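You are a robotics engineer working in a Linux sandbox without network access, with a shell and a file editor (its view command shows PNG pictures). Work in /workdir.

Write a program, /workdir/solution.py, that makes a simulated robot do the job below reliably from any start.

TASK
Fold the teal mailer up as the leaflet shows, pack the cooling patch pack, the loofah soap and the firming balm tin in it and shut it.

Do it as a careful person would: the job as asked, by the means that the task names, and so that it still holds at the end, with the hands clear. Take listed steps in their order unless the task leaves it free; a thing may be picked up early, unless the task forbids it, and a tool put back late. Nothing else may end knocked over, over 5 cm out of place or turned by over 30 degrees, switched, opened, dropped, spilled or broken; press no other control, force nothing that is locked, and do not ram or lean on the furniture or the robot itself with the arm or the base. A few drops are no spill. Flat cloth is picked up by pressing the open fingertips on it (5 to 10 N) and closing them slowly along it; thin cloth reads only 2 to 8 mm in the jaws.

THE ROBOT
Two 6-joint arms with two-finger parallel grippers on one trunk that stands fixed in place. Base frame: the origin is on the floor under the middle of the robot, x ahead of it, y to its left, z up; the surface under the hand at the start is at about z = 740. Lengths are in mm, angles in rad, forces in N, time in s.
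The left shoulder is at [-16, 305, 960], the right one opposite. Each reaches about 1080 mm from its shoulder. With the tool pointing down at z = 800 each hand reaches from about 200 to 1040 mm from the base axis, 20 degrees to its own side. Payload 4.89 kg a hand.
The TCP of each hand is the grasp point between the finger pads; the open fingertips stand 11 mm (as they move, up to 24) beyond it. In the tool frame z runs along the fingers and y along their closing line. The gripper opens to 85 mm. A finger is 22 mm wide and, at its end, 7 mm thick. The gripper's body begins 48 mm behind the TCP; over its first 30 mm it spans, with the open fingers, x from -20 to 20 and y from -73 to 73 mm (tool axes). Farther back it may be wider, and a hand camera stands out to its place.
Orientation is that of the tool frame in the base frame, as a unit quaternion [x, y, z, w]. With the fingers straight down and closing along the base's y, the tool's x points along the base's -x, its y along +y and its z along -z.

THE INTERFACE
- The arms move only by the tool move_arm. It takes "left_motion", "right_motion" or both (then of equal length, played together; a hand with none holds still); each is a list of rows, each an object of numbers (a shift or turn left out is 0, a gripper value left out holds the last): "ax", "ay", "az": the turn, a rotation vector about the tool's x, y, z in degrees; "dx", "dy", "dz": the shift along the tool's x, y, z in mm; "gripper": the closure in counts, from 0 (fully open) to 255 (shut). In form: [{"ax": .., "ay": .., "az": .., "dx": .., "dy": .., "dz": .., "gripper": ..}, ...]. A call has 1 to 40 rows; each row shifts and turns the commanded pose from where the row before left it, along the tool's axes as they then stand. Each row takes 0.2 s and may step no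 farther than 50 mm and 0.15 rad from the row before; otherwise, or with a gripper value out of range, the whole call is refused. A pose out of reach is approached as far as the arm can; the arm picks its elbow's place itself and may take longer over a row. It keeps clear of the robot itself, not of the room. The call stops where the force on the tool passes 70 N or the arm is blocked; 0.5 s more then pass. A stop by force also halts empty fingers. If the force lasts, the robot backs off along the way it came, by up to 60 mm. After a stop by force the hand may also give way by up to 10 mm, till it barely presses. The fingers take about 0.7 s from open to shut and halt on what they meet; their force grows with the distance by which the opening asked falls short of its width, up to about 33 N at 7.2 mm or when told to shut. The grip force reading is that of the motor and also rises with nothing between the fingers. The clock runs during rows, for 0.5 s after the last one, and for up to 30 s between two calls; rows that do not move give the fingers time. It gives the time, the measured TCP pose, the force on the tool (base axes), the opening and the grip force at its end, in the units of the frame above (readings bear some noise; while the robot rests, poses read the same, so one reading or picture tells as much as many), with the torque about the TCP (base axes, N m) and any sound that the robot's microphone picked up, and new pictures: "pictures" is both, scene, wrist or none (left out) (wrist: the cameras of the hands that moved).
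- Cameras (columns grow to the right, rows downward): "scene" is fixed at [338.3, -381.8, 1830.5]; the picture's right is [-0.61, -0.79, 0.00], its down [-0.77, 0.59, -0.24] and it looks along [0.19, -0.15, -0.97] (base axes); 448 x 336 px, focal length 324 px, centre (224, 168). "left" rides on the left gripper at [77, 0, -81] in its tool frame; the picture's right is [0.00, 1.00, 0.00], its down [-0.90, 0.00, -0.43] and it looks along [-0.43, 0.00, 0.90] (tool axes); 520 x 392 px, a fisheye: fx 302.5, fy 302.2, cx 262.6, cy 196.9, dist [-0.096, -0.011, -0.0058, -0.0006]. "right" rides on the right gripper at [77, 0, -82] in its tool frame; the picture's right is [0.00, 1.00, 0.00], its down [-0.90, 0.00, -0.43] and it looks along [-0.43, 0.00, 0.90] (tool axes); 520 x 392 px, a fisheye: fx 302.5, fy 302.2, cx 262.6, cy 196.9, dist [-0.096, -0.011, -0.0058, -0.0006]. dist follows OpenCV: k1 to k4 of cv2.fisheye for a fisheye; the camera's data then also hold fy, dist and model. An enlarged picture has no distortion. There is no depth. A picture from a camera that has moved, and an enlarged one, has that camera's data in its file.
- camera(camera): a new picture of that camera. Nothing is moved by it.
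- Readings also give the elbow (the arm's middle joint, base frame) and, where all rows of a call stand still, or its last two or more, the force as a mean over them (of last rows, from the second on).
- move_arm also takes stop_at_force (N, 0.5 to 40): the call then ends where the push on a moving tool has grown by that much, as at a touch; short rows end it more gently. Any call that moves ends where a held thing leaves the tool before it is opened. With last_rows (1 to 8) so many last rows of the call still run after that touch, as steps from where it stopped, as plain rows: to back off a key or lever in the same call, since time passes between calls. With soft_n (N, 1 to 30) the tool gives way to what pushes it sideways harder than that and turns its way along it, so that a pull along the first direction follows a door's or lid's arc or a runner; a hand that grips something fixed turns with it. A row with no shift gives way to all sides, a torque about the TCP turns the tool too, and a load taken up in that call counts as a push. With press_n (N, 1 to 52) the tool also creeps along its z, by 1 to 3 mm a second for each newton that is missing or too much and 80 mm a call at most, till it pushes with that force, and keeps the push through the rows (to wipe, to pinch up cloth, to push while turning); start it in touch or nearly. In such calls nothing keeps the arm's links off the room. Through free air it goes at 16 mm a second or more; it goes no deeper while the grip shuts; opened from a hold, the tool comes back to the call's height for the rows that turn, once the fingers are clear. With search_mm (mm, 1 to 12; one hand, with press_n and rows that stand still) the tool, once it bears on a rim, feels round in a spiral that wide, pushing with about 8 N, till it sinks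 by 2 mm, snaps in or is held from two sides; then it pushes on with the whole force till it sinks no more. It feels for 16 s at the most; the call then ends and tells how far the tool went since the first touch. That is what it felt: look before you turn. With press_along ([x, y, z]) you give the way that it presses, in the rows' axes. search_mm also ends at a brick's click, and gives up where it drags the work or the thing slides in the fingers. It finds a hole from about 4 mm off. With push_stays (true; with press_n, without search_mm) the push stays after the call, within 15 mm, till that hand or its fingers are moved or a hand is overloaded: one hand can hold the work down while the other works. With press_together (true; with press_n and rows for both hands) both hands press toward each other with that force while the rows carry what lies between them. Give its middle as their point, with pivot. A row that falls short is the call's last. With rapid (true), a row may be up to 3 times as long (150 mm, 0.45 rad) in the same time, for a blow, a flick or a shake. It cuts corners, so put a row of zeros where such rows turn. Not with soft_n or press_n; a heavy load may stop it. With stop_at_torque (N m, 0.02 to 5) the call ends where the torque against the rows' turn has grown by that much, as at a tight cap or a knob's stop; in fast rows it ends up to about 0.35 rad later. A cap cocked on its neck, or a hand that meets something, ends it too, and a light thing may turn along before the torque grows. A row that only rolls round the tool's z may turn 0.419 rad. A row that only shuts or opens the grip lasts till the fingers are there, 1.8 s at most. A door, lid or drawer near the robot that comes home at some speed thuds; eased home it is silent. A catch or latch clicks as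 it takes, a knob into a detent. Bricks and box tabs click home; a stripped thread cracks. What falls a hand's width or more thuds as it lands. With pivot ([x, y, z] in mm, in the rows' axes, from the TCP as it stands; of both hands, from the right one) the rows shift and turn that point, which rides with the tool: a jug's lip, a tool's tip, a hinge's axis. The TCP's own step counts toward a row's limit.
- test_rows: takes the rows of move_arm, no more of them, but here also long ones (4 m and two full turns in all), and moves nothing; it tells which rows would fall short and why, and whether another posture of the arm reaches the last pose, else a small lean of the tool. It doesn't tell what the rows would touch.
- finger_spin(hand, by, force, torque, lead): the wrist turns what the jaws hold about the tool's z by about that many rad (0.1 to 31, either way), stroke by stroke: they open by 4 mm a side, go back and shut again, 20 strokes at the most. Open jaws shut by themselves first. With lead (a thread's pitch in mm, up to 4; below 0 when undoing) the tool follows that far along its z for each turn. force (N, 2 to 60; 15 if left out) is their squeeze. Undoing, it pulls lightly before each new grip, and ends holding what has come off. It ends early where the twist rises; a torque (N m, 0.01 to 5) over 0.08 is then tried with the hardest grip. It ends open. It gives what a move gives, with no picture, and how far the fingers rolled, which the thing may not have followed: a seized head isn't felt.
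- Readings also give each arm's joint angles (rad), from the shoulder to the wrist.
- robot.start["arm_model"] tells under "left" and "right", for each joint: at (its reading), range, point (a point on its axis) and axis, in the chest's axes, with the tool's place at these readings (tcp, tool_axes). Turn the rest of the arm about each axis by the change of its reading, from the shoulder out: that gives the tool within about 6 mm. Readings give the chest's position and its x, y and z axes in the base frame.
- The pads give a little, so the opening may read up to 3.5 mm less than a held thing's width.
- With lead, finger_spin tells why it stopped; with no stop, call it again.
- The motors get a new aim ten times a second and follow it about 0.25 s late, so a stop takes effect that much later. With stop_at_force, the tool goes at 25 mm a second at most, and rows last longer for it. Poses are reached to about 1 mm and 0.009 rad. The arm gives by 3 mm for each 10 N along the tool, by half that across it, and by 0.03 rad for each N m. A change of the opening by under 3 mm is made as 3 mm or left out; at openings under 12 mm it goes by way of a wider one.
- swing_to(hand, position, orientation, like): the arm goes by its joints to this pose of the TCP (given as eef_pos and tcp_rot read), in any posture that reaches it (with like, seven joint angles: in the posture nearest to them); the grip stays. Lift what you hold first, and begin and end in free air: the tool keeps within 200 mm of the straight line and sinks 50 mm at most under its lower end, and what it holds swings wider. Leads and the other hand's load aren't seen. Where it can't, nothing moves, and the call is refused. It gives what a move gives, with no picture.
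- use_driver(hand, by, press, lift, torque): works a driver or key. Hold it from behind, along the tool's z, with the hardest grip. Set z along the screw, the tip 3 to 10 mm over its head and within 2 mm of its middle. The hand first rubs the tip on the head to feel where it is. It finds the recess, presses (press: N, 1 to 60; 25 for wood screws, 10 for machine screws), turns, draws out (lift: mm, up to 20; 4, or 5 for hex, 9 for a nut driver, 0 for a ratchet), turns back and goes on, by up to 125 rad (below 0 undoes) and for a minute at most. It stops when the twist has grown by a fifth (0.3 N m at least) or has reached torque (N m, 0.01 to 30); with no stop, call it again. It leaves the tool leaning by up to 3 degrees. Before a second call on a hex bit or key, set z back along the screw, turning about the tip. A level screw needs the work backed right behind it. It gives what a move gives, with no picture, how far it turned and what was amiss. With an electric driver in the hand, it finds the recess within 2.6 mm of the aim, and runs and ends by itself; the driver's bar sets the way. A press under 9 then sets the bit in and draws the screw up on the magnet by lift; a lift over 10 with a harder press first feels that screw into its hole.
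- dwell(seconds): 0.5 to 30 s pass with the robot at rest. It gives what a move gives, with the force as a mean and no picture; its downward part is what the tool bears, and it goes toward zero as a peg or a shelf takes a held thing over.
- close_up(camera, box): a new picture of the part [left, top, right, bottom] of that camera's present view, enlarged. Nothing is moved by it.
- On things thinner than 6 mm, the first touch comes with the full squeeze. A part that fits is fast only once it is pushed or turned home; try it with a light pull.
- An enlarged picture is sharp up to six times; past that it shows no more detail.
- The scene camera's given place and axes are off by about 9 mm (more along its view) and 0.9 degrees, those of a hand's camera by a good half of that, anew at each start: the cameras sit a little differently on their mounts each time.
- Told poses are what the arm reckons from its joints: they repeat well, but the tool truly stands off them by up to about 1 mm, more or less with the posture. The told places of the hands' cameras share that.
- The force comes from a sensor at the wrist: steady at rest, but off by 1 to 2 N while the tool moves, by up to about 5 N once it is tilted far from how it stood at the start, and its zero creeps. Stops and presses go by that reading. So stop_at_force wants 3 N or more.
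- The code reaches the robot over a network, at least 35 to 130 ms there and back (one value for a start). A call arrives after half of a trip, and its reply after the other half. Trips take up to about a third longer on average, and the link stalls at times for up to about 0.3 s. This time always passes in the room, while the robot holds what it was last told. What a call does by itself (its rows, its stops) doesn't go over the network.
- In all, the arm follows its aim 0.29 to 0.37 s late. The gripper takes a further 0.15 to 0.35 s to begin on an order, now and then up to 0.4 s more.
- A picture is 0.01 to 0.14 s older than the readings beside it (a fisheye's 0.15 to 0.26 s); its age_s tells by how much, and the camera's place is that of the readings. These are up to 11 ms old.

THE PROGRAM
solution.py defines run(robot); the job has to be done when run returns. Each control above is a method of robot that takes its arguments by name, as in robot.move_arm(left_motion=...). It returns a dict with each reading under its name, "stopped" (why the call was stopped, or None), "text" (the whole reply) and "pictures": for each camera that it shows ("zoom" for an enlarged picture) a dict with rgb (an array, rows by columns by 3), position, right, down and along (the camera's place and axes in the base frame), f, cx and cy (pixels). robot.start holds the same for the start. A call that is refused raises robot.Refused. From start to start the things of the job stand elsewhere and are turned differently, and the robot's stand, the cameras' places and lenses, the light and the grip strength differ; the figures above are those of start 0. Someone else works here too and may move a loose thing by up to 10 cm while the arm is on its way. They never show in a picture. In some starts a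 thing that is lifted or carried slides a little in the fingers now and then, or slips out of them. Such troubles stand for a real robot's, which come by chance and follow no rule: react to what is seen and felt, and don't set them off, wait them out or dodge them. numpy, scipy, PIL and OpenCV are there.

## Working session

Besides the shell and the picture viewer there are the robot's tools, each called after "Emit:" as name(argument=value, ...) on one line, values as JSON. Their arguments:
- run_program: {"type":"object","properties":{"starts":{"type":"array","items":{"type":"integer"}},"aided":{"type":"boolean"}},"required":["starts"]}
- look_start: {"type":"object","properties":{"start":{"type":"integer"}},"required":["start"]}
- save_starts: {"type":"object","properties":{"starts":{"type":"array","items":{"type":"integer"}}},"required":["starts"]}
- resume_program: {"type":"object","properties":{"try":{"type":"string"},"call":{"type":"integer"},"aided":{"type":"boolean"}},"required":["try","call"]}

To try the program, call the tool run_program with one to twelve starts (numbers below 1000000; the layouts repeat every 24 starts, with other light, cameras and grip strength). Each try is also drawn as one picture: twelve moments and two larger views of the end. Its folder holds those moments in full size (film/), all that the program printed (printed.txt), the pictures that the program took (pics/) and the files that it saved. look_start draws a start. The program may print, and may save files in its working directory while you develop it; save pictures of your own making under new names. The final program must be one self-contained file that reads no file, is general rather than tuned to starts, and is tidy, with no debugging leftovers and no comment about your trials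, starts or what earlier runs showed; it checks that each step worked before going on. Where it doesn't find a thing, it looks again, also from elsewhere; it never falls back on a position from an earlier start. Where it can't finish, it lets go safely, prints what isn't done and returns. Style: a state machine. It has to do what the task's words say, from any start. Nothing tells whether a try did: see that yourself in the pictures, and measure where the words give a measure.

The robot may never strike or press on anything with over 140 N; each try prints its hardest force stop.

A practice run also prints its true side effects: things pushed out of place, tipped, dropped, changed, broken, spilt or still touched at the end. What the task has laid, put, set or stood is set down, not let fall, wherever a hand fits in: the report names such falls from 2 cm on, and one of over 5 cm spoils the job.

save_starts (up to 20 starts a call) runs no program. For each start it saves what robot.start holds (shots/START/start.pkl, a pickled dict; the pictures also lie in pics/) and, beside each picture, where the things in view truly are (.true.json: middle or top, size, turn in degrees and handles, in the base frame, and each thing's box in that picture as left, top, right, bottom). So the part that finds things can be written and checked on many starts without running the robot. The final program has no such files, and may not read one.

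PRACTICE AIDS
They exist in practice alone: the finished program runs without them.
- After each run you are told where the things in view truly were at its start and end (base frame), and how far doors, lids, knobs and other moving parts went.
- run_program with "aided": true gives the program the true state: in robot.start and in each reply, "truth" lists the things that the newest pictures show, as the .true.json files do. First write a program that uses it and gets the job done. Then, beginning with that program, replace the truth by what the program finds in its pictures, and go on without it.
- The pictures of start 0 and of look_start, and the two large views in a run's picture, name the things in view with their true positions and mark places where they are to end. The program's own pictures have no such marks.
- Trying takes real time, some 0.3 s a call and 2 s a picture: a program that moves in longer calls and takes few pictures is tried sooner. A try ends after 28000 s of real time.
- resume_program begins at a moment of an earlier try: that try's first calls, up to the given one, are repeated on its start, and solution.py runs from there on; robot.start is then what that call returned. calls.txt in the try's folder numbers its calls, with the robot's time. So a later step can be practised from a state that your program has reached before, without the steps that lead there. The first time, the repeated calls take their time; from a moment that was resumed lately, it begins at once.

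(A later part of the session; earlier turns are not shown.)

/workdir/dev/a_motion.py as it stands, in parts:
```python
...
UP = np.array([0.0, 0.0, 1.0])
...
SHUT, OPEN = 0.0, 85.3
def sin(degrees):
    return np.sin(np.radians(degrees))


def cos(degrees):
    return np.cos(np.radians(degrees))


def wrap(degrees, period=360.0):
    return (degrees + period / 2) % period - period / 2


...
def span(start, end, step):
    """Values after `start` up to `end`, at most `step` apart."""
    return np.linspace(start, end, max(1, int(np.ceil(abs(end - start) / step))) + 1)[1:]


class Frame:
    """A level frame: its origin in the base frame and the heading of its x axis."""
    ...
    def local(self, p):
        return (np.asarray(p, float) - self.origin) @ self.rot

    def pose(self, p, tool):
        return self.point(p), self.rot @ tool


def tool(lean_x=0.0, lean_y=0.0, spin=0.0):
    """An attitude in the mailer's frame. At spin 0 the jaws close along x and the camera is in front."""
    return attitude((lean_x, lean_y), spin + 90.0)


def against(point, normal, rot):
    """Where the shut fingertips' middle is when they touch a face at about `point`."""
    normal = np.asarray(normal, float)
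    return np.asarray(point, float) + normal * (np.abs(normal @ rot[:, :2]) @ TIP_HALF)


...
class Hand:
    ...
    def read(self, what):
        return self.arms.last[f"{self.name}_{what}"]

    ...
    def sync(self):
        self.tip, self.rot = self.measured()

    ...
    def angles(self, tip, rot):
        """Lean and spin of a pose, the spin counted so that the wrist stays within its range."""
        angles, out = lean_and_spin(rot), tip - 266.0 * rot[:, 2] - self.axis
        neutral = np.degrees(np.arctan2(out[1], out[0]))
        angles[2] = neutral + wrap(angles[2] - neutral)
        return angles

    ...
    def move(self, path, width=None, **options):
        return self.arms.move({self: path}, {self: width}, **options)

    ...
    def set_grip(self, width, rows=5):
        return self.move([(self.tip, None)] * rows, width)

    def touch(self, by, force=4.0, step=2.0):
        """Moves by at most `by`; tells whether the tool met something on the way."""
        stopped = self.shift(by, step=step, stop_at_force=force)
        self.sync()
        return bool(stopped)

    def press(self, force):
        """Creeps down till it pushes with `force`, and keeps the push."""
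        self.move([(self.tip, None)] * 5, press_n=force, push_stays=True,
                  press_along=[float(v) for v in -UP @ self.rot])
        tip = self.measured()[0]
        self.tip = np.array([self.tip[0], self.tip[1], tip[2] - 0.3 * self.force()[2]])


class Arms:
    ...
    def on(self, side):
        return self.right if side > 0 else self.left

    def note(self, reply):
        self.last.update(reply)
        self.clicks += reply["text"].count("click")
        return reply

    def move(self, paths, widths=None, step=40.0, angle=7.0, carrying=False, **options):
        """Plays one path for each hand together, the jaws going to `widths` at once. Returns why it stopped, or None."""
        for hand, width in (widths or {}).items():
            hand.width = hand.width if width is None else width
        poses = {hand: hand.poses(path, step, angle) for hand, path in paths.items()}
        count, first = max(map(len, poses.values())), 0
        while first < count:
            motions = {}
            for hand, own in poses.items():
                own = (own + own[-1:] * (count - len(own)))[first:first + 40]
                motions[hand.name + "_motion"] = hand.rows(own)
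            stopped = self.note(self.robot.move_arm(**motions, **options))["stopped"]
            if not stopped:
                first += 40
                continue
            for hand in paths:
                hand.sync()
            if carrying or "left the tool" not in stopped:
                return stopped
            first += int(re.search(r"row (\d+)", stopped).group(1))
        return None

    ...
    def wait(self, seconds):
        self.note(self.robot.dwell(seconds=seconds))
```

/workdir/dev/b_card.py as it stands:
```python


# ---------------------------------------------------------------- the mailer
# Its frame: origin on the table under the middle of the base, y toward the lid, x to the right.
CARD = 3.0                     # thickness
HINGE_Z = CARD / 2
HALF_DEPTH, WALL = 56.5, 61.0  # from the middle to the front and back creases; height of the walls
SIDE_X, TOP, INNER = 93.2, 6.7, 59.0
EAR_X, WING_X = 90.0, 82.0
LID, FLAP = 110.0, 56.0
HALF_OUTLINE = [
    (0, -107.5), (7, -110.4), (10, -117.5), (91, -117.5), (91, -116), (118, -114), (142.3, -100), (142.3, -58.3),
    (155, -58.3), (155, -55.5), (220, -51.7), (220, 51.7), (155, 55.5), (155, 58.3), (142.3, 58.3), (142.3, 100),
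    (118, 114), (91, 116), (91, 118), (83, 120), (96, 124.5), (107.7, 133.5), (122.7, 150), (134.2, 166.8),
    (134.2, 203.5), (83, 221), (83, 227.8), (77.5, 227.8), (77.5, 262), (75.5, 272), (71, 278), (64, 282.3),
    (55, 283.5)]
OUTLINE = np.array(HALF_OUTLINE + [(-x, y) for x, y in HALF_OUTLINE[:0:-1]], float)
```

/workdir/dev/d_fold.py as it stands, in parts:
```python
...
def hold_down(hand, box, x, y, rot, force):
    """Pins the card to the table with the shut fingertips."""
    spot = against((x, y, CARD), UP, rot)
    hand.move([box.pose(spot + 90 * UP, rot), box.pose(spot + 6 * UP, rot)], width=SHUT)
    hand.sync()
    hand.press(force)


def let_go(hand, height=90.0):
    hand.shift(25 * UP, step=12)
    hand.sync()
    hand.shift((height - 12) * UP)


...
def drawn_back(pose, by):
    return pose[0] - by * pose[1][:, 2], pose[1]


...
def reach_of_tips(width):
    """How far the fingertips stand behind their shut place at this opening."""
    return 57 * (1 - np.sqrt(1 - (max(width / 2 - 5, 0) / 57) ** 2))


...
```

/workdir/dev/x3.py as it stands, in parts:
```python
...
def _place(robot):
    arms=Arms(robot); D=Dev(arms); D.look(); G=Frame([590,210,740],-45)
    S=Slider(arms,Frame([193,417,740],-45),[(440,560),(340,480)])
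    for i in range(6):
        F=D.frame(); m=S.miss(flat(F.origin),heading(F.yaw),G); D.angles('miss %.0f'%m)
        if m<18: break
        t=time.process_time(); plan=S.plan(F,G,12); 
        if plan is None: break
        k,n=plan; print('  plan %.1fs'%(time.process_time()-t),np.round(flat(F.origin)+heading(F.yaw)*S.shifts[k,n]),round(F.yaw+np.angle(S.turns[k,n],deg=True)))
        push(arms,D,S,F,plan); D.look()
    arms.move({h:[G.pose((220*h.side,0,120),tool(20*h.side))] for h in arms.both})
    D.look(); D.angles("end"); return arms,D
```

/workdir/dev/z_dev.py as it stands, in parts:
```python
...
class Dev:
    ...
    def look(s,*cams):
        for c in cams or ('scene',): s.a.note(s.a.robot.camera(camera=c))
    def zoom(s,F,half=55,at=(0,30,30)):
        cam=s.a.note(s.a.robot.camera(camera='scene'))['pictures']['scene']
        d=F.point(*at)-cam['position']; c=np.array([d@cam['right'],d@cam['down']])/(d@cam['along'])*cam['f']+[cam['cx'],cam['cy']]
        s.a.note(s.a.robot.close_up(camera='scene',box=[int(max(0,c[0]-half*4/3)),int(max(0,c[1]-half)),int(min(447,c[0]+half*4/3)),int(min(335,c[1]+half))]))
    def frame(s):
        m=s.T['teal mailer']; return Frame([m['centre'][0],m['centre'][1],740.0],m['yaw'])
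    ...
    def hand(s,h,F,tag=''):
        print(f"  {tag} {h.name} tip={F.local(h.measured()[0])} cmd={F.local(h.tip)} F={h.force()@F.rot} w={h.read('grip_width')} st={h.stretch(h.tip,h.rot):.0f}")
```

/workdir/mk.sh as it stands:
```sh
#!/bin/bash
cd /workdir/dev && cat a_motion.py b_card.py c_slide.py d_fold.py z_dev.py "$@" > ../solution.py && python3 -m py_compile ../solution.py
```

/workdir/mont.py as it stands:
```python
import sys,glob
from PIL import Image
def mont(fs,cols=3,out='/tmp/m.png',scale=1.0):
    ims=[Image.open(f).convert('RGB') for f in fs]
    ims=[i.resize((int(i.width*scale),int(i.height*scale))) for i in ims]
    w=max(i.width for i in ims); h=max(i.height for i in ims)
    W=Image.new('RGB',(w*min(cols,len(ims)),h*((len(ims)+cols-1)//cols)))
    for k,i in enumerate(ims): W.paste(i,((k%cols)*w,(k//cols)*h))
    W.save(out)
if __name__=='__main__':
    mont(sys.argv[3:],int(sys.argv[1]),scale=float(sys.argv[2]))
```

Emit:
resume_program(try="040_start9", call=195, aided=true)

```text
start 9: the program ran to its end; ended at 465 s after 32 calls; force stops 0; side effects: none; picture: runs/041_start9/film.png
truly, at the start (base frame, mm): teal mailer middle [734.0, 91.0, 741.0], turned -19.0 degrees; cooling patch pack middle [563.0, 356.0, 749.0], turned 53.0 degrees; teal mailer inside top [735.0, 94.0, 743.0], turned -19.0 degrees; loofah soap middle [419.0, 309.0, 750.0], turned -97.0 degrees; firming balm tin middle [1046.0, -174.0, 749.0], turned 58.0 degrees; wiring chart middle [768.0, 598.0, 873.0], turned 135.0 degrees; teal mailer front wall middle [705.0, 9.0, 741.0], turned to 0.0 degrees (shut 90.0, open 0.0); teal mailer left front ear middle [597.0, 48.0, 741.0], turned to -0.0 degrees (shut 90.0, open 0.0);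 teal mailer left lid wing middle [693.0, 289.0, 741.0], turned to 0.0 degrees (shut 90.0, open 0.0); teal mailer right front ear middle [814.0, -28.0, 741.0], turned to -0.0 degrees (shut 90.0, open 0.0); teal mailer tuck flap middle [818.0, 331.0, 741.0], turned to -0.0 degrees (shut 90.0, open 0.0); teal mailer left outer wall middle [617.0, 132.0, 741.0], turned to -0.0 degrees (shut 90.0, open 0.0); teal mailer left wall top middle [585.0, 143.0, 741.0], turned to 0.0 degrees (shut 90.0, open 0.0); teal mailer left back ear middle [654.0, 210.0, 741.0], turned to 0.0 degrees (shut 90.0, open 0.0); teal mailer lid middle [791.0, 253.0, 741.0], turned to -0.0 degrees (shut 90.0, open 0.0); teal mailer right outer wall middle [851.0, 50.0, 741.0], turned to -0.0 degrees (shut 90.0, open 0.0)
truly, at the end (base frame, mm): teal mailer middle [656.0, 149.0, 741.0], turned -70.0 degrees; cooling patch pack middle [440.0, 559.0, 749.0], turned 53.0 degrees; teal mailer inside top [660.0, 150.0, 743.0], turned -70.0 degrees; loofah soap middle [340.0, 479.0, 750.0], turned -97.0 degrees; firming balm tin middle [1046.0, -174.0, 749.0], turned 58.0 degrees; teal mailer right lid wing middle [750.0, 72.0, 858.0], turned to -1.4 degrees (shut 90.0, open 0.0); teal mailer left wall top middle [625.0, 233.0, 803.0], turned to 80.4 degrees (shut 90.0, open 0.0); teal mailer right wall top middle [688.0, 64.0, 803.0], turned to 87.7 degrees (shut 90.0, open 0.0); teal mailer left front ear middle [595.0, 222.0, 771.0], turned to 89.5 degrees (shut 90.0, open 0.0); teal mailer tuck flap middle [716.0, 171.0, 939.0], turned to 1.1 degrees (shut 90.0, open 0.0); teal mailer left inner wall middle [626.0, 230.0, 774.0], turned to 98.9 degrees (shut 90.0, open 0.0); teal mailer left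 lid wing middle [676.0, 268.0, 858.0], turned to 0.1 degrees (shut 90.0, open 0.0); teal mailer left outer wall middle [624.0, 237.0, 772.0], turned to 89.6 degrees (shut 90.0, open 0.0); teal mailer lid middle [713.0, 170.0, 857.0], turned to -1.5 degrees (shut 90.0, open 0.0); teal mailer right outer wall middle [689.0, 61.0, 772.0], turned to 89.5 degrees (shut 90.0, open 0.0); teal mailer right inner wall middle [686.0, 68.0, 773.0], turned to 91.6 degrees (shut 90.0, open 0.0)
truly, parts that move: teal mailer front wall turns from 90 (shut) to 0 (open) degrees: 0 at the start, 0 to 89 on the way, 89 at the end; teal mailer left front ear turns from 90 (shut) to 0 (open) degrees: -0 at the start, -0 to 90 on the way, 89.5 at the end; teal mailer left lid wing turns from 90 (shut) to 0 (open) degrees: 0 at the start, 0 to 0.1 on the way, 0.1 at the end; teal mailer right front ear turns from 90 (shut) to 0 (open) degrees: -0 at the start, -0 to 89.9 on the way, 89.5 at the end; teal mailer tuck flap turns from 90 (shut) to 0 (open) degrees: -0 at the start, -0 to 1.3 on the way, 1.1 at the end; teal mailer left outer wall turns from 90 (shut) to 0 (open) degrees: -0 at the start, -0 to 90.4 on the way, 89.6 at the end; teal mailer left wall top turns from 90 (shut) to 0 (open) degrees: 0 at the start, 0 to 98.8 on the way, 80.4 at the end; teal mailer left back ear turns from 90 (shut) to 0 (open) degrees: 0 at the start, 0 to 90 on the way, 89.5 at the end
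['stopped', 'text', 'clock', 'left_eef_pos', 'left_tcp_rot', 'left_wrist_force', 'left_wrist_torque', 'left_grip_width', 'left_grip_force', 'left_joint angles', 'left_elbow', 'right_eef_pos', 'right_tcp_rot', 'right_wrist_force', 'right_wrist_torque', 'right_grip_width', 'right_grip_force', 'right_joint angles', 'right_elbow', 'chest position', 'chest axes', 'stops so far', 'taken', 'truth', 'pictures', 'arm_model']
lowered t=424 BW=88 FW=88 LBE=75 LFE=78 LIW=5 LOW=11 LWT=6 L=-1 RFE=90 RIW=92 RLW=-2 ROW=90 RWT=88 TF=1 [652.0, 151.0, 742.0] -70.0 0
   right tip=[ 28.3 -57.7  28. ] cmd=[ 30.  -57.4  23.5] F=[-1.  -2.1  7.6] w=2.9 st=603
open t=434 BW=88 FW=88 LBE=89 LFE=89 LIW=10 LOW=88 LWT=67 L=-1 RFE=90 RIW=92 RLW=-2 ROW=90 RWT=88 TF=1 [654.0, 151.0, 741.0] -70.0 0
   STOP stopped in row 14 (left hand): the held thing left the tool; the commanded pose is now the measured one
30 t=439 BW=88 FW=88 LBE=90 LFE=90 LIW=49 LOW=90 LWT=99 L=-1 RFE=90 RIW=92 RLW=-2 ROW=90 RWT=88 TF=1 [653.0, 151.0, 741.0] -70.0 0
12 t=440 BW=88 FW=88 LBE=89 LFE=89 LIW=68 LOW=89 LWT=94 L=-1 RFE=90 RIW=92 RLW=-2 ROW=90 RWT=88 TF=1 [652.0, 153.0, 742.0] -70.0 0
   left tip=[-87.3 -18.7  32.7] cmd=[-90.  -18.4  32. ] F=[ 5.8 -0.6  2.4] w=20.3 st=384
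shut t=442 BW=88 FW=88 LBE=89 LFE=89 LIW=70 LOW=89 LWT=93 L=-1 RFE=90 RIW=92 RLW=-2 ROW=90 RWT=88 TF=1 [652.0, 153.0, 742.0] -70.0 0
   left tip=[-87.4 -18.3  32.5] cmd=[-90.  -18.4  32. ] F=[ 4.1 -1.4  3.3] w=20.0 st=384
   TXT heard: click, click
63 t=459 BW=88 FW=89 LBE=90 LFE=90 LIW=99 LOW=90 LWT=80 L=-3 RFE=90 RIW=92 RLW=-2 ROW=90 RWT=88 TF=1 [655.0, 148.0, 743.0] -70.0 1
   right tip=[-92.1  23.6  67.4] cmd=[-91.  22.  63.] F=[ 0.1 -0.6  2.1] w=0.0 st=699
done t=465 BW=89 FW=89 LBE=90 LFE=90 LIW=99 LOW=90 LWT=80 L=-2 RFE=90 RIW=92 RLW=-1 ROW=90 RWT=88 TF=1 [656.0, 149.0, 741.0] -70.0 0
```

```bash
cd /workdir
cat > dev/u6.py <<'E'
def pick(arms,D,hand,t,lean=0):
    c=np.array(t['centre']); out=c[:2]-hand.axis[:2]; head=np.degrees(np.arctan2(out[1],out[0]))
    yaw=head if t['size'][0]==t['size'][1] else t['yaw']
    K=Frame([c[0],c[1],740],head+wrap(yaw-head,180)-90); r=tool(0,-lean,0); z=5+11*sin(lean)
    hand.move([K.pose((0,0,110),r)],75); hand.move([K.pose((0,0,z),r)],step=25)
    hand.set_grip(t['size'][1]-3); print(t['name'],hand.read('grip_width'),hand.read('grip_force'))
    hand.move([K.pose((0,0,z+90),r)],step=25)
    return r,z
def put(arms,D,hand,F,t,r,z,x,y,to=None):
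    hand.move([F.pose((x,y,z+90),r),F.pose((x,y,z+10),r)],step=30); 
    hand.touch(-UP*12,4); D.hand(hand,F,'put')
    hand.set_grip(t['size'][1]+4); hand.move([F.pose((x,y,80),r)],step=20)
    if to is not None:
        s=np.sign(to); half=t['size'][1]/2+7.5; r=tool(0,-10,0)
        hand.move([F.pose((x-s*(half+5),y,80),r)],SHUT)
        hand.move([F.pose((x-s*(half+5),y,12),r)],step=20); hand.move([F.pose((to-s*half,y,12),r),F.pose((to-s*(half+3),y,12),r)],step=6); hand.move([F.pose((to-s*(half+3),y,90),r)])
    D.look(hand.name); print(F.local(D.T[t['name']]['centre']),D.T[t['name']]['yaw']); D.angles()
def run(robot):
    arms=Arms(robot); D=Dev(arms); F=D.frame(); L,R=arms.both; D.look(); I=dict(D.T)
    R.move([F.pose((230,-60,200),tool(0,0,0))],SHUT)
    r=tool(0,-10,0); L.move([F.pose((-90,0,110),r)],SHUT); L.move([F.pose((-90,0,68),r)]); L.press(28); arms.wait(2); let_go(L); D.look('left'); D.angles('pressed'); F=D.frame()
    t=I['cooling patch pack']; r,z=pick(arms,D,L,t,8); put(arms,D,L,F,t,r,z,-18,2,-53)
    L.move([F.pose((-230,-60,150),tool(0,0,0))])
    t=I['firming balm tin']; r,z=pick(arms,D,R,t,33); put(arms,D,R,F,t,r,z,15,22,51)
    R.move([F.pose((230,-60,200),tool(0,0,0))],SHUT)
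    t=I['loofah soap']; r,z=pick(arms,D,L,t,8); put(arms,D,L,F,t,r,z,3,-12)
    L.move([F.pose((-230,-60,150),tool(0,0,0))]); D.zoom(F)
E
./mk.sh u6.py; tail -1 runs/041_start9/calls.txt
```

```text
227 465.2 s close_up
```

Emit:
resume_program(try="041_start9", call=226, aided=true)

```text
start 9: the program crashed; ended at 529 s after 37 calls; force stops 0; side effects: firming balm tin was let fall 4 cm into its place; picture: runs/042_start9/film.png
truly, at the start (base frame, mm): teal mailer middle [734.0, 91.0, 741.0], turned -19.0 degrees; cooling patch pack middle [563.0, 356.0, 749.0], turned 53.0 degrees; teal mailer inside top [735.0, 94.0, 743.0], turned -19.0 degrees; loofah soap middle [419.0, 309.0, 750.0], turned -97.0 degrees; firming balm tin middle [1046.0, -174.0, 749.0], turned 58.0 degrees; wiring chart middle [768.0, 598.0, 873.0], turned 135.0 degrees; teal mailer front wall middle [705.0, 9.0, 741.0], turned to 0.0 degrees (shut 90.0, open 0.0); teal mailer left front ear middle [597.0, 48.0, 741.0], turned to -0.0 degrees (shut 90.0, open 0.0); teal mailer left lid wing middle [693.0, 289.0, 741.0], turned to 0.0 degrees (shut 90.0, open 0.0); teal mailer right front ear middle [814.0, -28.0, 741.0], turned to -0.0 degrees (shut 90.0, open 0.0); teal mailer tuck flap middle [818.0, 331.0, 741.0], turned to -0.0 degrees (shut 90.0, open 0.0); teal mailer left outer wall middle [617.0, 132.0, 741.0], turned to -0.0 degrees (shut 90.0, open 0.0); teal mailer left wall top middle [585.0, 143.0, 741.0], turned to 0.0 degrees (shut 90.0, open 0.0); teal mailer left back ear middle [654.0, 210.0, 741.0], turned to 0.0 degrees (shut 90.0, open 0.0); teal mailer lid middle [791.0, 253.0, 741.0], turned to -0.0 degrees (shut 90.0, open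 0.0); teal mailer right outer wall middle [851.0, 50.0, 741.0], turned to -0.0 degrees (shut 90.0, open 0.0)
truly, at the end (base frame, mm): teal mailer middle [541.0, 255.0, 741.0], turned -88.0 degrees; cooling patch pack middle [546.0, 305.0, 752.0], turned 1.0 degrees; teal mailer inside top [545.0, 255.0, 743.0], turned -88.0 degrees; loofah soap middle [340.0, 479.0, 750.0], turned -97.0 degrees; firming balm tin middle [679.0, 142.0, 750.0], turned 66.0 degrees; teal mailer left lid wing middle [592.0, 362.0, 858.0], turned to 0.1 degrees (shut 90.0, open 0.0); teal mailer left wall top middle [537.0, 345.0, 802.0], turned to 91.3 degrees (shut 90.0, open 0.0); teal mailer tuck flap middle [595.0, 257.0, 939.0], turned to 1.4 degrees (shut 90.0, open 0.0); teal mailer lid middle [596.0, 257.0, 857.0], turned to -0.3 degrees (shut 90.0, open 0.0); teal mailer left inner wall middle [537.0, 342.0, 772.0], turned to 88.0 degrees (shut 90.0, open 0.0); teal mailer left outer wall middle [537.0, 349.0, 772.0], turned to 89.6 degrees (shut 90.0, open 0.0); teal mailer left front ear middle [506.0, 344.0, 771.0], turned to 89.5 degrees (shut 90.0, open 0.0); teal mailer left back ear middle [568.0, 347.0, 770.0], turned to 89.5 degrees (shut 90.0, open 0.0); teal mailer front wall middle [484.0, 253.0, 772.0], turned to 89.4 degrees (shut 90.0, open 0.0); teal mailer back wall middle [597.0, 258.0, 772.0], turned to 90.6 degrees (shut 90.0, open 0.0); teal mailer right wall top middle [544.0, 165.0, 803.0], turned to 87.5 degrees (shut 90.0, open 0.0)
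truly, parts that move: teal mailer front wall turns from 90 (shut) to 0 (open) degrees: 0 at the start, 0 to 89.4 on the way, 89.4 at the end; teal mailer left front ear turns from 90 (shut) to 0 (open) degrees: -0 at the start, -0 to 90 on the way, 89.5 at the end; teal mailer left lid wing turns from 90 (shut) to 0 (open) degrees: 0 at the start, 0 to 0.1 on the way, 0.1 at the end; teal mailer right front ear turns from 90 (shut) to 0 (open) degrees: -0 at the start, -0 to 89.5 on the way, 89.5 at the end; teal mailer tuck flap turns from 90 (shut) to 0 (open) degrees: -0 at the start, -0 to 1.4 on the way, 1.4 at the end; teal mailer left outer wall turns from 90 (shut) to 0 (open) degrees: -0 at the start, -0 to 90.4 on the way, 89.6 at the end; teal mailer left wall top turns from 90 (shut) to 0 (open) degrees: 0 at the start, 0 to 98.8 on the way, 91.3 at the end; teal mailer left back ear turns from 90 (shut) to 0 (open) degrees: 0 at the start, 0 to 90 on the way, 89.5 at the end
pressed t=476 BW=89 FW=89 LBE=90 LFE=90 LIW=88 LOW=90 LWT=92 L=-1 RFE=90 RIW=92 RLW=-1 ROW=90 RWT=88 TF=1 [657.0, 149.0, 741.0] -70.0 0
cooling patch pack 45.5 6.1
   STOP stopped in row 5 (left hand): the force on the tool changed by as much as was asked; the commanded pose now lies on the row's line, as far along as the tool got
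  put left tip=[-17.9   1.5  11.3] cmd=[-17.9   1.5  11.3] F=[ 0.  -0.9  0.5] w=45.5 st=506
[-56.5   5.7  12. ] 16.0
 t=501 BW=89 FW=89 LBE=90 LFE=90 LIW=88 LOW=90 LWT=92 L=-1 RFE=90 RIW=92 RLW=-1 ROW=90 RWT=88 TF=1 [655.0, 155.0, 741.0] -70.0 0
firming balm tin 48.4 17.0
   STOP stopped in row 3 (right hand): the force on the tool changed by as much as was asked; the commanded pose now lies on the row's line, as far along as the tool got
  put right tip=[12.7 20.8 47.5] cmd=[12.7 20.8 47.5] F=[ 0.8 -1.1  2. ] w=48.4 st=612
[14.1 18.3 10. ] 66.0
 t=527 BW=91 FW=89 LBE=90 LFE=90 LIW=88 LOW=90 LWT=91 RFE=90 RIW=92 RLW=-1 ROW=90 RWT=88 TF=1 [541.0, 255.0, 741.0] -88.0 0
Traceback (most recent call last):
  File "solution.py", line 523, in run
    t=I['loofah soap']; r,z=pick(arms,D,L,t,8); put(arms,D,L,F,t,r,z,3,-12)
      ~^^^^^^^^^^^^^^^
KeyError: 'loofah soap'
```

```bash
cd /workdir; python3 mont.py 3 1 runs/042_start9/pics/*_{left,right,zoom}.png
```

```text
Traceback (most recent call last):
  File "/workdir/mont.py", line 11, in <module>
    mont(sys.argv[3:],int(sys.argv[1]),scale=float(sys.argv[2]))
    ~~~~^^^^^^^^^^^^^^^^^^^^^^^^^^^^^^^^^^^^^^^^^^^^^^^^^^^^^^^^
  File "/workdir/mont.py", line 4, in mont
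    ims=[Image.open(f).convert('RGB') for f in fs]
         ~~~~~~~~~~^^^
FileNotFoundError: [Errno 2] No such file or directory: 'runs/042_start9/pics/*_zoom.png'
```

View /tmp/m.png

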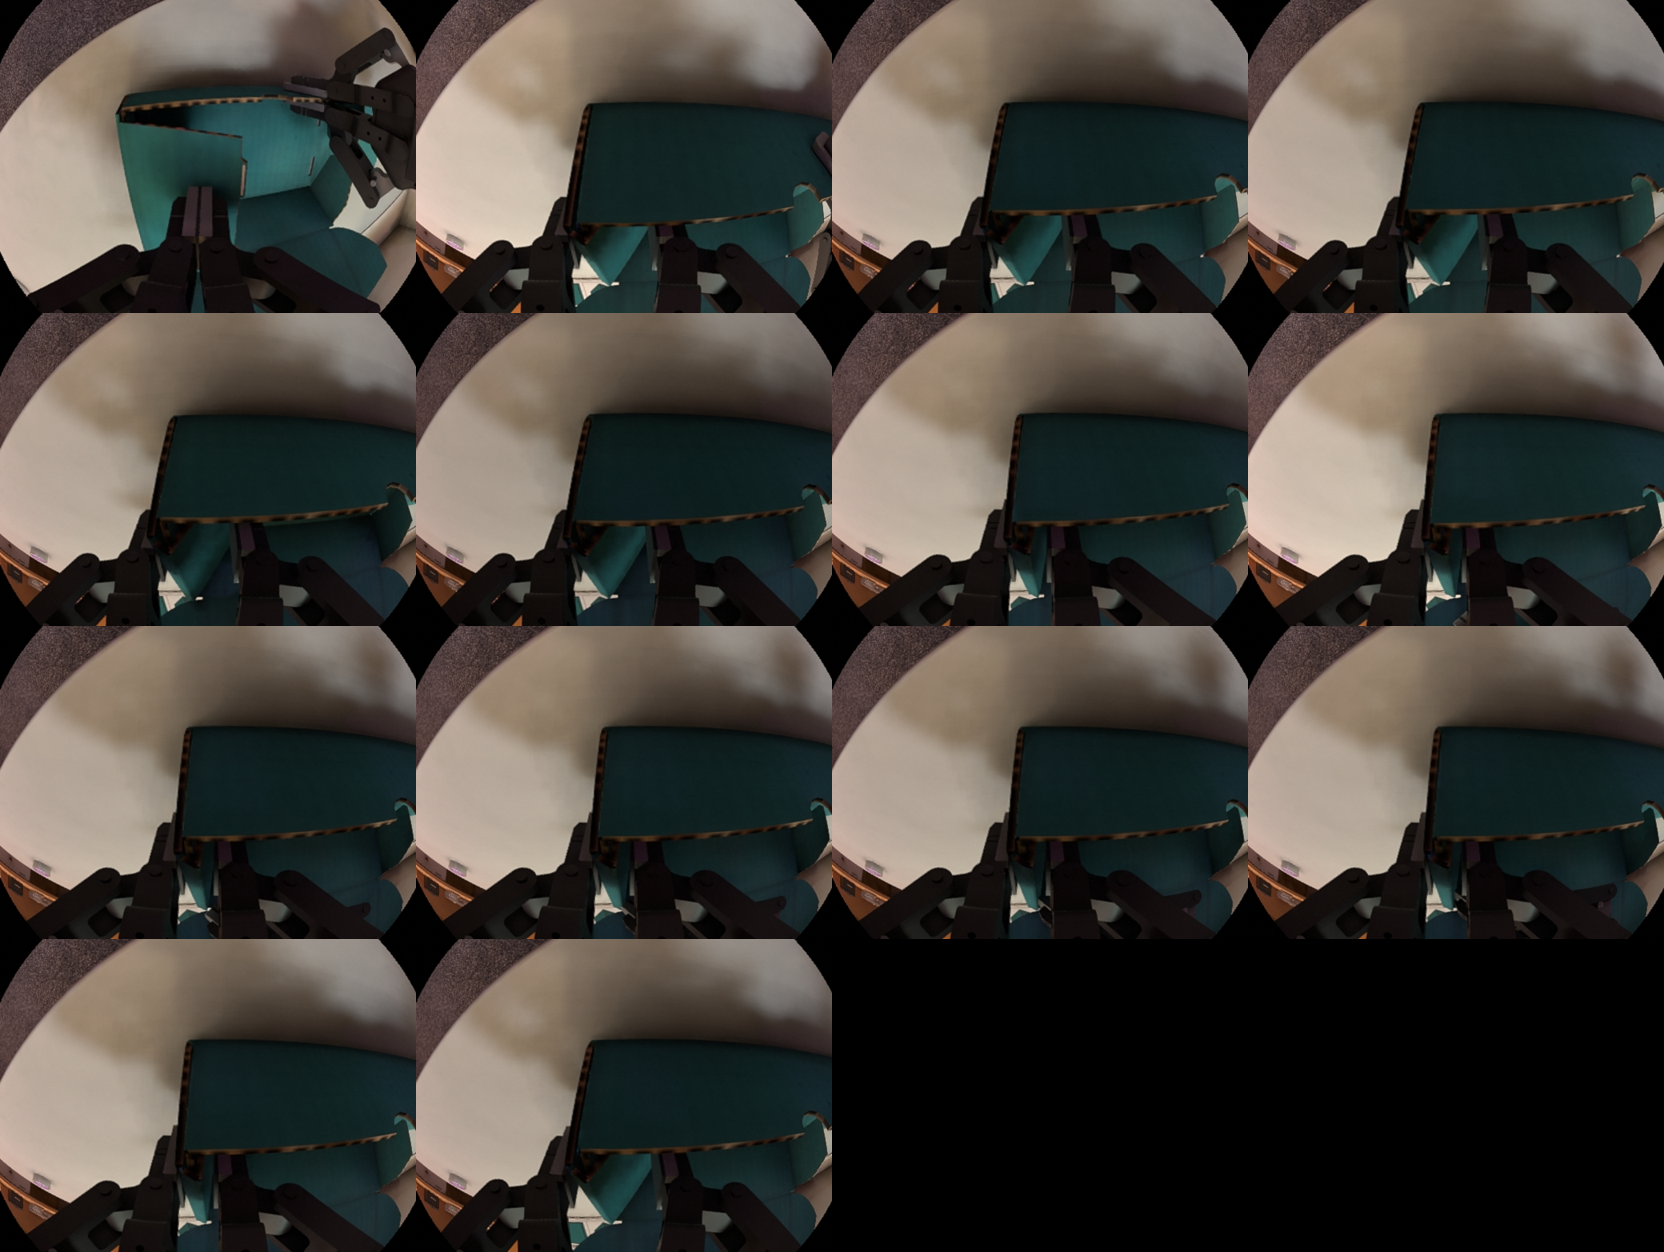

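```bash
cd /workdir
python3 - <<'E'
s=open('dev/u6.py').read()
s=s.replace("hand.move([F.pose((x,y,z+90),r),F.pose((x,y,z+10),r)],step=30); ","hand.move([F.pose((210*hand.side,-40,z+90),r),F.pose((x,-20,z+90),r),F.pose((x,y,z+70),r),F.pose((x,y,z+10),r)],step=30)")
s=s.replace("def run(robot):","def packing(robot):").replace("I=dict(D.T)","I=dict(D.T); I['loofah soap']=dict(name='loofah soap',centre=[340,479,750],size=[66,44,20],yaw=-97)")
s=s.replace("t=I['firming","F=D.frame(); t=I['firming").replace("t=I['loofah soap']; r","F=D.frame(); t=I['loofah soap']; r")
s+="    return arms,D\n"
open('dev/u6.py','w').write(s)
E
cat > dev/u7.py <<'E'
LID_HINGE=np.array([0,57.6,62.5])
def upright(a): return np.array([0,-sin(a),cos(a)])
def wing_pose(box,s,a,clear=0):
    rot=tool(45*s,0,0)
    along,outward=np.array([s*cos(a),-sin(a),0]),np.array([s*sin(a),cos(a),0])
    return box.pose(against(LID_HINGE+[WING_X*s,0,65]+35*along+(HINGE_Z+clear)*outward,outward,rot),rot)
def on_flap(box,hand,x,lid,flap,out):
    return box.pose(LID_HINGE+[x,0,0]+LID*upright(lid)+out*upright(lid+flap),tool(0,-lid-flap,90*hand.side))
def wing(arms,D,F,W):
    s=W.side; H=arms.on(-s); first=wing_pose(F,s,0,18)
    arms.move({H:[F.pose((-200*s,-20,260),tool(0,0,90*H.side)),on_flap(F,H,15*s,-2,0,85)],W:[F.pose((250*s,0,260),tool(20*s)),drawn_back(first,110)]},{H:45,W:SHUT})
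    H.move([on_flap(F,H,15*s,-2,0,-10)],step=25); H.set_grip(SHUT); H.move([on_flap(F,H,15*s,0,0,-11)]); D.hand(H,F)
    W.move([first]); W.move([wing_pose(F,s,a) for a in span(-10,155,10)],step=10); D.look(W.name); D.angles('wing'); D.hand(W,F)
    arms.wait(4)
    W.move([wing_pose(F,s,a) for a in span(155,70,16)]+[drawn_back(wing_pose(F,s,70),110)],step=25)
    H.set_grip(30); D.look(W.name); D.angles('rest')
def apex(box,hand,lid,flap,lean,a,slack=0.0):
    hinge=LID_HINGE+LID*upright(lid); rot=tool(0,-lean,90*hand.side)
    front=hinge+a*upright(lid+flap)+HINGE_Z*upright(lid+flap-90)
    across,normal=upright(lean-90),upright(lid-90)
    width=((hinge-front)@normal+HINGE_Z+slack)/(across@normal)
    return *box.pose(front+across*width/2+reach_of_tips(width)*rot[:,2],rot),width
def back_finger(box,hand,lid,lean,width,deep=0):
    rot=tool(0,-lean,90*hand.side)
    p=LID_HINGE+80*upright(lid)+(HINGE_Z-deep)*upright(lid-90)
    return *box.pose(p-upright(lean-90)*width/2+reach_of_tips(width)*rot[:,2],rot),width
def closing(arms,D):
    L,R=arms.both; D.look(); F=D.frame()
    wing(arms,D,F,R); L.move([on_flap(F,L,15,0,0,85)]); F=D.frame(); wing(arms,D,F,L); F=D.frame()
    hold_down(L,Frame(F.origin+UP*61,F.yaw),-99,-5,tool(-22,0,-90),30); D.hand(L,F)
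    R.move([on_flap(F,R,0,0,0,14)]); R.set_grip(SHUT)
    R.move([on_flap(F,R,0,-18*t,90*t,14) for t in span(0,1,0.07)],step=15); D.look(); D.angles('flap'); D.hand(R,F); arms.wait(3)
    R.move([on_flap(F,R,0,-18*t,45+45*t,14) for t in span(1,0,0.2)],step=15); R.set_grip(30); R.move([on_flap(F,R,0,0,45,85)]); D.look(); D.angles('rest')
    p=apex(F,R,0,25,0,38,25); R.move([(p[0]+UP*25,*p[1:]),p]); D.look('right'); D.angles('above')
    R.move([apex(F,R,0,a,0,38,np.interp(a,(25,90,105),(25,8,0))) for a in span(25,105,8)],step=8); D.look('right','left'); D.angles('astride'); D.hand(R,F)
    for a,b in ((0,20),(20,40),(40,56),(56,66)):
        R.move([apex(F,R,l,np.interp(l,(0,50,66),(105,112,108)),l/3,35) for l in span(a,b,4)],step=8); D.look('right','left'); D.angles(b); D.hand(R,F)
    R.move([back_finger(F,R,68,15,62),back_finger(F,R,76,5,68),back_finger(F,R,90,0,68)],step=6); D.look('right'); D.angles('down'); D.hand(R,F)
    R.move([back_finger(F,R,92,0,68,3)],step=3); D.hand(R,F); arms.wait(4); let_go(R); let_go(L); arms.wait(5); D.look('right','left'); D.angles('end')
E
cat > dev/r1.py <<'E'
def run(robot):
    arms,D=packing(robot); closing(arms,D)
E
./mk.sh u6.py u7.py r1.py
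```

```text
(no output)
```

Emit:
resume_program(try="041_start9", call=226, aided=true)

```text
start 9: the program ran to its end; ended at 665 s after 112 calls; force stops 0; side effects: none; picture: runs/043_start9/film.png
truly, at the start (base frame, mm): teal mailer middle [734.0, 91.0, 741.0], turned -19.0 degrees; cooling patch pack middle [563.0, 356.0, 749.0], turned 53.0 degrees; teal mailer inside top [735.0, 94.0, 743.0], turned -19.0 degrees; loofah soap middle [419.0, 309.0, 750.0], turned -97.0 degrees; firming balm tin middle [1046.0, -174.0, 749.0], turned 58.0 degrees; wiring chart middle [768.0, 598.0, 873.0], turned 135.0 degrees; teal mailer front wall middle [705.0, 9.0, 741.0], turned to 0.0 degrees (shut 90.0, open 0.0); teal mailer left front ear middle [597.0, 48.0, 741.0], turned to -0.0 degrees (shut 90.0, open 0.0); teal mailer left lid wing middle [693.0, 289.0, 741.0], turned to 0.0 degrees (shut 90.0, open 0.0); teal mailer right front ear middle [814.0, -28.0, 741.0], turned to -0.0 degrees (shut 90.0, open 0.0); teal mailer tuck flap middle [818.0, 331.0, 741.0], turned to -0.0 degrees (shut 90.0, open 0.0); teal mailer left outer wall middle [617.0, 132.0, 741.0], turned to -0.0 degrees (shut 90.0, open 0.0); teal mailer left wall top middle [585.0, 143.0, 741.0], turned to 0.0 degrees (shut 90.0, open 0.0); teal mailer left back ear middle [654.0, 210.0, 741.0], turned to 0.0 degrees (shut 90.0, open 0.0); teal mailer lid middle [791.0, 253.0, 741.0], turned to -0.0 degrees (shut 90.0, open 0.0); teal mailer right outer wall middle [851.0, 50.0, 741.0], turned to -0.0 degrees (shut 90.0, open 0.0)
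truly, at the end (base frame, mm): teal mailer middle [643.0, 156.0, 741.0], turned -70.0 degrees; cooling patch pack middle [633.0, 209.0, 752.0], turned 15.0 degrees; teal mailer inside top [647.0, 158.0, 743.0], turned -70.0 degrees; loofah soap middle [632.0, 148.0, 753.0], turned -160.0 degrees; firming balm tin middle [686.0, 117.0, 753.0], turned 64.0 degrees; teal mailer left wall top middle [612.0, 241.0, 802.0], turned to 91.0 degrees (shut 90.0, open 0.0); teal mailer lid middle [645.0, 157.0, 811.0], turned to 79.9 degrees (shut 90.0, open 0.0); teal mailer tuck flap middle [593.0, 138.0, 793.0], turned to 97.7 degrees (shut 90.0, open 0.0); teal mailer left lid wing middle [615.0, 226.0, 790.0], turned to 106.1 degrees (shut 90.0, open 0.0); teal mailer left outer wall middle [611.0, 244.0, 772.0], turned to 89.5 degrees (shut 90.0, open 0.0); teal mailer left inner wall middle [613.0, 237.0, 772.0], turned to 88.3 degrees (shut 90.0, open 0.0); teal mailer front wall middle [590.0, 137.0, 772.0], turned to 89.0 degrees (shut 90.0, open 0.0); teal mailer left front ear middle [582.0, 230.0, 771.0], turned to 89.5 degrees (shut 90.0, open 0.0); teal mailer right wall top middle [674.0, 72.0, 803.0], turned to 87.6 degrees (shut 90.0, open 0.0); teal mailer right lid wing middle [669.0, 78.0, 789.0], turned to 88.7 degrees (shut 90.0, open 0.0); teal mailer right front ear middle [644.0, 61.0, 771.0], turned to 89.5 degrees (shut 90.0, open 0.0)
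truly, parts that move: teal mailer front wall turns from 90 (shut) to 0 (open) degrees: 0 at the start, 0 to 89.5 on the way, 89 at the end; teal mailer left front ear turns from 90 (shut) to 0 (open) degrees: -0 at the start, -0 to 89.9 on the way, 89.5 at the end; teal mailer left lid wing turns from 90 (shut) to 0 (open) degrees: 0 at the start, 0 to 172 on the way, 106.1 at the end; teal mailer right front ear turns from 90 (shut) to 0 (open) degrees: -0 at the start, -0 to 89.5 on the way, 89.5 at the end; teal mailer tuck flap turns from 90 (shut) to 0 (open) degrees: -0 at the start, -6.2 to 109 on the way, 97.7 at the end; teal mailer left outer wall turns from 90 (shut) to 0 (open) degrees: -0 at the start, -0 to 90.3 on the way, 89.5 at the end; teal mailer left wall top turns from 90 (shut) to 0 (open) degrees: 0 at the start, 0 to 92.2 on the way, 91 at the end; teal mailer left back ear turns from 90 (shut) to 0 (open) degrees: 0 at the start, 0 to 0 on the way, 0 at the end
41.0] -71.0 0
   left tip=[-56.3  27.9 127.7] cmd=[-56.1  30.4 127.5] F=[-3.7 -4.6  0.7] w=0.0 st=432
rest t=606 BW=90 FW=89 LFE=90 LIW=88 LLW=101 LOW=90 LWT=91 L=1 RFE=90 RIW=92 RLW=88 ROW=90 RWT=88 TF=-1 [642.0, 156.0, 741.0] -70.0 0
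   left tip=[-97.4  -5.4  61. ] cmd=[-98.2  -6.2  53. ] F=[-0.7 -6.2 26.7] w=0.0 st=403
flap t=619 BW=88 FW=89 LFE=90 LIW=88 LLW=100 LOW=90 LWT=91 L=-6 RFE=90 RIW=92 RLW=88 ROW=90 RWT=88 TF=81 [643.0, 156.0, 741.0] -70.0 0
   right tip=[ 42.1  59.4 176. ] cmd=[ -0.   78.3 171.4] F=[ 3.1 -3.1  5.3] w=2.9 st=613
rest t=628 BW=91 FW=90 LFE=90 LIW=88 LLW=100 LOW=90 LWT=91 L=1 RFE=90 RIW=92 RLW=88 ROW=90 RWT=88 TF=39 [643.0, 156.0, 741.0] -70.0 0
above t=630 BW=91 FW=90 LFE=90 LIW=88 LLW=100 LOW=90 LWT=91 L=2 RFE=90 RIW=92 RLW=88 ROW=90 RWT=88 TF=42 [643.0, 156.0, 741.0] -70.0 0
astride t=633 BW=91 FW=90 LFE=90 LIW=88 LLW=100 LOW=90 LWT=91 L=9 RFE=90 RIW=92 RLW=88 ROW=90 RWT=88 TF=85 [643.0, 156.0, 741.0] -70.0 0
   right tip=[ 42.2  22.4 168.1] cmd=[ -0.   39.8 162.3] F=[ 0.9 -2.2 10.2] w=39.1 st=773
   STOP stopped in row 5 (right hand): the held thing left the tool; the commanded pose is now the measured one
20 t=636 BW=91 FW=90 LFE=90 LIW=88 LLW=100 LOW=90 LWT=91 L=31 RFE=90 RIW=92 RLW=88 ROW=90 RWT=88 TF=77 [643.0, 156.0, 741.0] -70.0 0
   right tip=[ 42.1  -9.1 147.9] cmd=[ 42.1  -9.1 147.9] F=[ 0.8 -1.9  3. ] w=35.7 st=676
40 t=640 BW=91 FW=90 LFE=90 LIW=88 LLW=100 LOW=90 LWT=91 L=38 RFE=90 RIW=92 RLW=88 ROW=90 RWT=88 TF=109 [643.0, 156.0, 741.0] -70.0 0
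   right tip=[ -0.7 -12.4 120.4] cmd=[  0.  -12.2 119.7] F=[-0.8 -2.3  3.2] w=38.9 st=658
56 t=642 BW=91 FW=90 LFE=90 LIW=88 LLW=100 LOW=90 LWT=91 L=54 RFE=90 RIW=92 RLW=88 ROW=90 RWT=88 TF=108 [643.0, 156.0, 741.0] -70.0 0
   right tip=[ -0.4 -22.5  95.6] cmd=[ -0.  -21.7  94.9] F=[ 1.6 -2.7  3. ] w=44.7 st=622
66 t=644 BW=91 FW=90 LFE=90 LIW=88 LLW=100 LOW=90 LWT=91 L=63 RFE=90 RIW=92 RLW=88 ROW=90 RWT=88 TF=105 [643.0, 156.0, 741.0] -70.0 0
   right tip=[ -0.3 -24.6  79.7] cmd=[  0.  -24.   78.6] F=[-0.  -4.1  3.3] w=50.5 st=605
down t=648 BW=91 FW=89 LFE=90 LIW=88 LLW=101 LOW=90 LWT=91 L=79 RFE=90 RIW=92 RLW=89 ROW=90 RWT=88 TF=98 [643.0, 156.0, 741.0] -70.0 0
   right tip=[ -0.1 -51.6  66. ] cmd=[ -0.  -56.4  56.1] F=[-0.3  6.  18.5] w=70.5 st=664
   right tip=[ -0.3 -48.6  63.2] cmd=[ -0.  -56.3  50.3] F=[-0.5 11.1 23.9] w=71.9 st=663
end t=665 BW=91 FW=89 LFE=90 LIW=88 LLW=106 LOW=90 LWT=91 L=80 RFE=90 RIW=92 RLW=89 ROW=90 RWT=88 TF=98 [643.0, 156.0, 741.0] -70.0 0
```

```bash
cd /workdir; head -24 runs/043_start9/printed.txt | cut -c1-170; ls runs/043_start9/pics | grep png | tr '\n' ' '
```

```text
pressed t=476 BW=89 FW=89 LFE=90 LIW=88 LOW=90 LWT=91 L=-1 RIW=92 RLW=-1 ROW=90 RWT=88 TF=1 [657.0, 149.0, 741.0] -70.0 0
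cooling patch pack 45.5 6.2
   STOP stopped in row 6 (left hand): the force on the tool changed by as much as was asked; the commanded pose now lies on the row's line, as far along as the tool got
  put left tip=[-17.5   1.9  11.1] cmd=[-17.5   1.9  11.1] F=[ 0.1 -1.1 -0.3] w=45.5 st=508
[-56.1   6.6  12. ] 16.0
 t=501 BW=89 FW=89 LFE=90 LIW=88 LOW=90 LWT=91 L=-1 RFE=90 RIW=92 RLW=-1 ROW=90 RWT=88 TF=1 [655.0, 156.0, 741.0] -70.0 0
firming balm tin 48.4 17.0
   STOP stopped in row 6 (right hand): the force on the tool changed by as much as was asked; the commanded pose now lies on the row's line, as far along as the tool got
  put right tip=[14.9 22.5 13.8] cmd=[14.9 22.5 13.8] F=[ 0.4 -0.9 -0.7] w=48.4 st=610
[46.9 26.6 13. ] 64.0
 t=529 BW=89 FW=89 LFE=90 LIW=88 LOW=90 LWT=91 L=-1 RFE=90 RIW=92 RLW=-1 ROW=90 RWT=88 TF=1 [654.0, 160.0, 741.0] -70.0 0
loofah soap 44.1 17.6
   STOP stopped in row 6 (left hand): the force on the tool changed by as much as was asked; the commanded pose now lies on the row's line, as far along as the tool got
  put left tip=[  3.7 -13.5   9. ] cmd=[  3.7 -13.5   9. ] F=[-0.2 -0.7  0.7] w=44.1 st=503
[  3.8 -13.1  13. ] -160.0
 t=550 BW=89 FW=89 LFE=90 LIW=88 LOW=90 LWT=91 L=-1 RFE=90 RIW=92 RLW=-1 ROW=90 RWT=88 TF=1 [654.0, 160.0, 741.0] -70.0 0
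   left tip=[ 14.2  57.  163.2] cmd=[ 15.   57.6 161.5] F=[-1.5 -0.8  2.6] w=2.9 st=624
wing t=568 BW=90 FW=89 LFE=90 LIW=88 LOW=90 LWT=91 RFE=90 RIW=92 RLW=153 ROW=90 RWT=88 [654.0, 161.0, 742.0] -70.0 0
   right tip=[ 55.7  29.9 127.9] cmd=[ 56.1  30.4 127.5] F=[ 0.7 -1.5  0.3] w=0.0 st=689
rest t=578 BW=90 FW=89 LFE=90 LIW=88 LOW=90 LWT=91 RFE=90 RIW=92 RLW=88 ROW=90 RWT=88 [654.0, 160.0, 741.0] -70.0 0
   TXT right hand out of reach, approached as far as the arm can: row 20 (row 20: joint 3 at its end (1 is at the shoulder); short by 8.0 mm and 0.0 rad)
   right tip=[ 27.2  40.8 162.7] cmd=[-15.   57.6 161.5] F=[0.5 0.3 3.3] w=2.9 st=806
wing t=596 BW=90 FW=89 LFE=90 LIW=88 LLW=172 LOW=90 LWT=91 L=1 RFE=90 RIW=92 RLW=88 ROW=90 RWT=88 [643.0, 156.0, 741.0] -71.0 0
   left tip=[-56.3  27.9 127.7] cmd=[-56.1  30.4 127.5] F=[-3.7 -4.6  0.7] w=0.0 st=432
280_scene.png 281_scene.png 289_left.png 303_left.png 318_right.png 329_left.png 331_scene.png 332_zoom.png 333_scene.png 340_right.png 344_right.png 353_left.png 357_left.png 364_scene.png 369_scene.png 371_right.png 373_right.png 374_left.png 376_right.png 377_left.png 379_right.png 380_left.png 382_right.png 383_left.png 385_right.png 386_left.png 388_right.png 397_right.png 398_left.png 
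```

```bash
cd /workdir
python3 - <<'E'
s=open('dev/a_motion.py').read()
s=s.replace('''            stopped = self.note(self.robot.move_arm(**motions, **options))["stopped"]
''','''            reply = self.note(self.robot.move_arm(**motions, **options))
            stopped = reply["stopped"] or ("out of reach" if "out of reach" in reply["text"] else None)
''')
open('dev/a_motion.py','w').write(s)
s=open('dev/u7.py').read()
old=s[s.index('def wing(arms'):s.index('def apex')]
s=s.replace(old,'''def wing(arms,D,F,W,to):
    s=W.side; H=arms.on(-s); first=wing_pose(F,s,0,18)
    W.move([F.pose((230*s,0,200),tool(30*s))],SHUT)
    hold_down(H,Frame(F.origin+UP*61,F.yaw),-99*s,-5,tool(-22*s,0,-90*s),30)
    W.move([drawn_back(first,90),first]); W.move([wing_pose(F,s,a) for a in span(-10,40,10)],step=10); D.look(W.name); D.angles('40')
    W.move([wing_pose(F,s,a) for a in span(40,to,10)],step=10); D.look(W.name); D.angles('wing'); D.hand(W,F)
    arms.wait(3)
    W.move([wing_pose(F,s,a) for a in span(to,70,16)]+[drawn_back(wing_pose(F,s,70),110)],step=25)
    D.look(W.name); D.angles('rest')
''')
old=s[s.index("    wing(arms,D,F,R);"):s.index("    R.move([on_flap(F,R,0,-18*t,90*t")]
s=s.replace(old,'''    wing(arms,D,F,R,152); let_go(L); F=D.frame(); wing(arms,D,F,L,160); F=D.frame(); L,R=R,L
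    R.move([F.pose((-150,20,250),tool(-10,0,-90)),on_flap(F,R,0,0,0,75)],45)
    R.move([on_flap(F,R,0,0,0,14)],step=25); R.set_grip(SHUT)
''').replace("D.look('right','left'); D.angles(b); D.hand(R,F)","D.look('right'); D.angles(b)")
open('dev/u7.py','w').write(s)
E
cat > dev/r1.py <<'E'
def run(robot):
    arms=Arms(robot); D=Dev(arms); closing(arms,D)
E
./mk.sh u7.py r1.py; grep -n close_up runs/043_start9/calls.txt | tail -1; python3 mont.py 6 0.6 $(for i in $(seq 0 23); do echo shots/$i/pics/000_scene.png; done)
```

```text
275:275 552.9 s close_up
```

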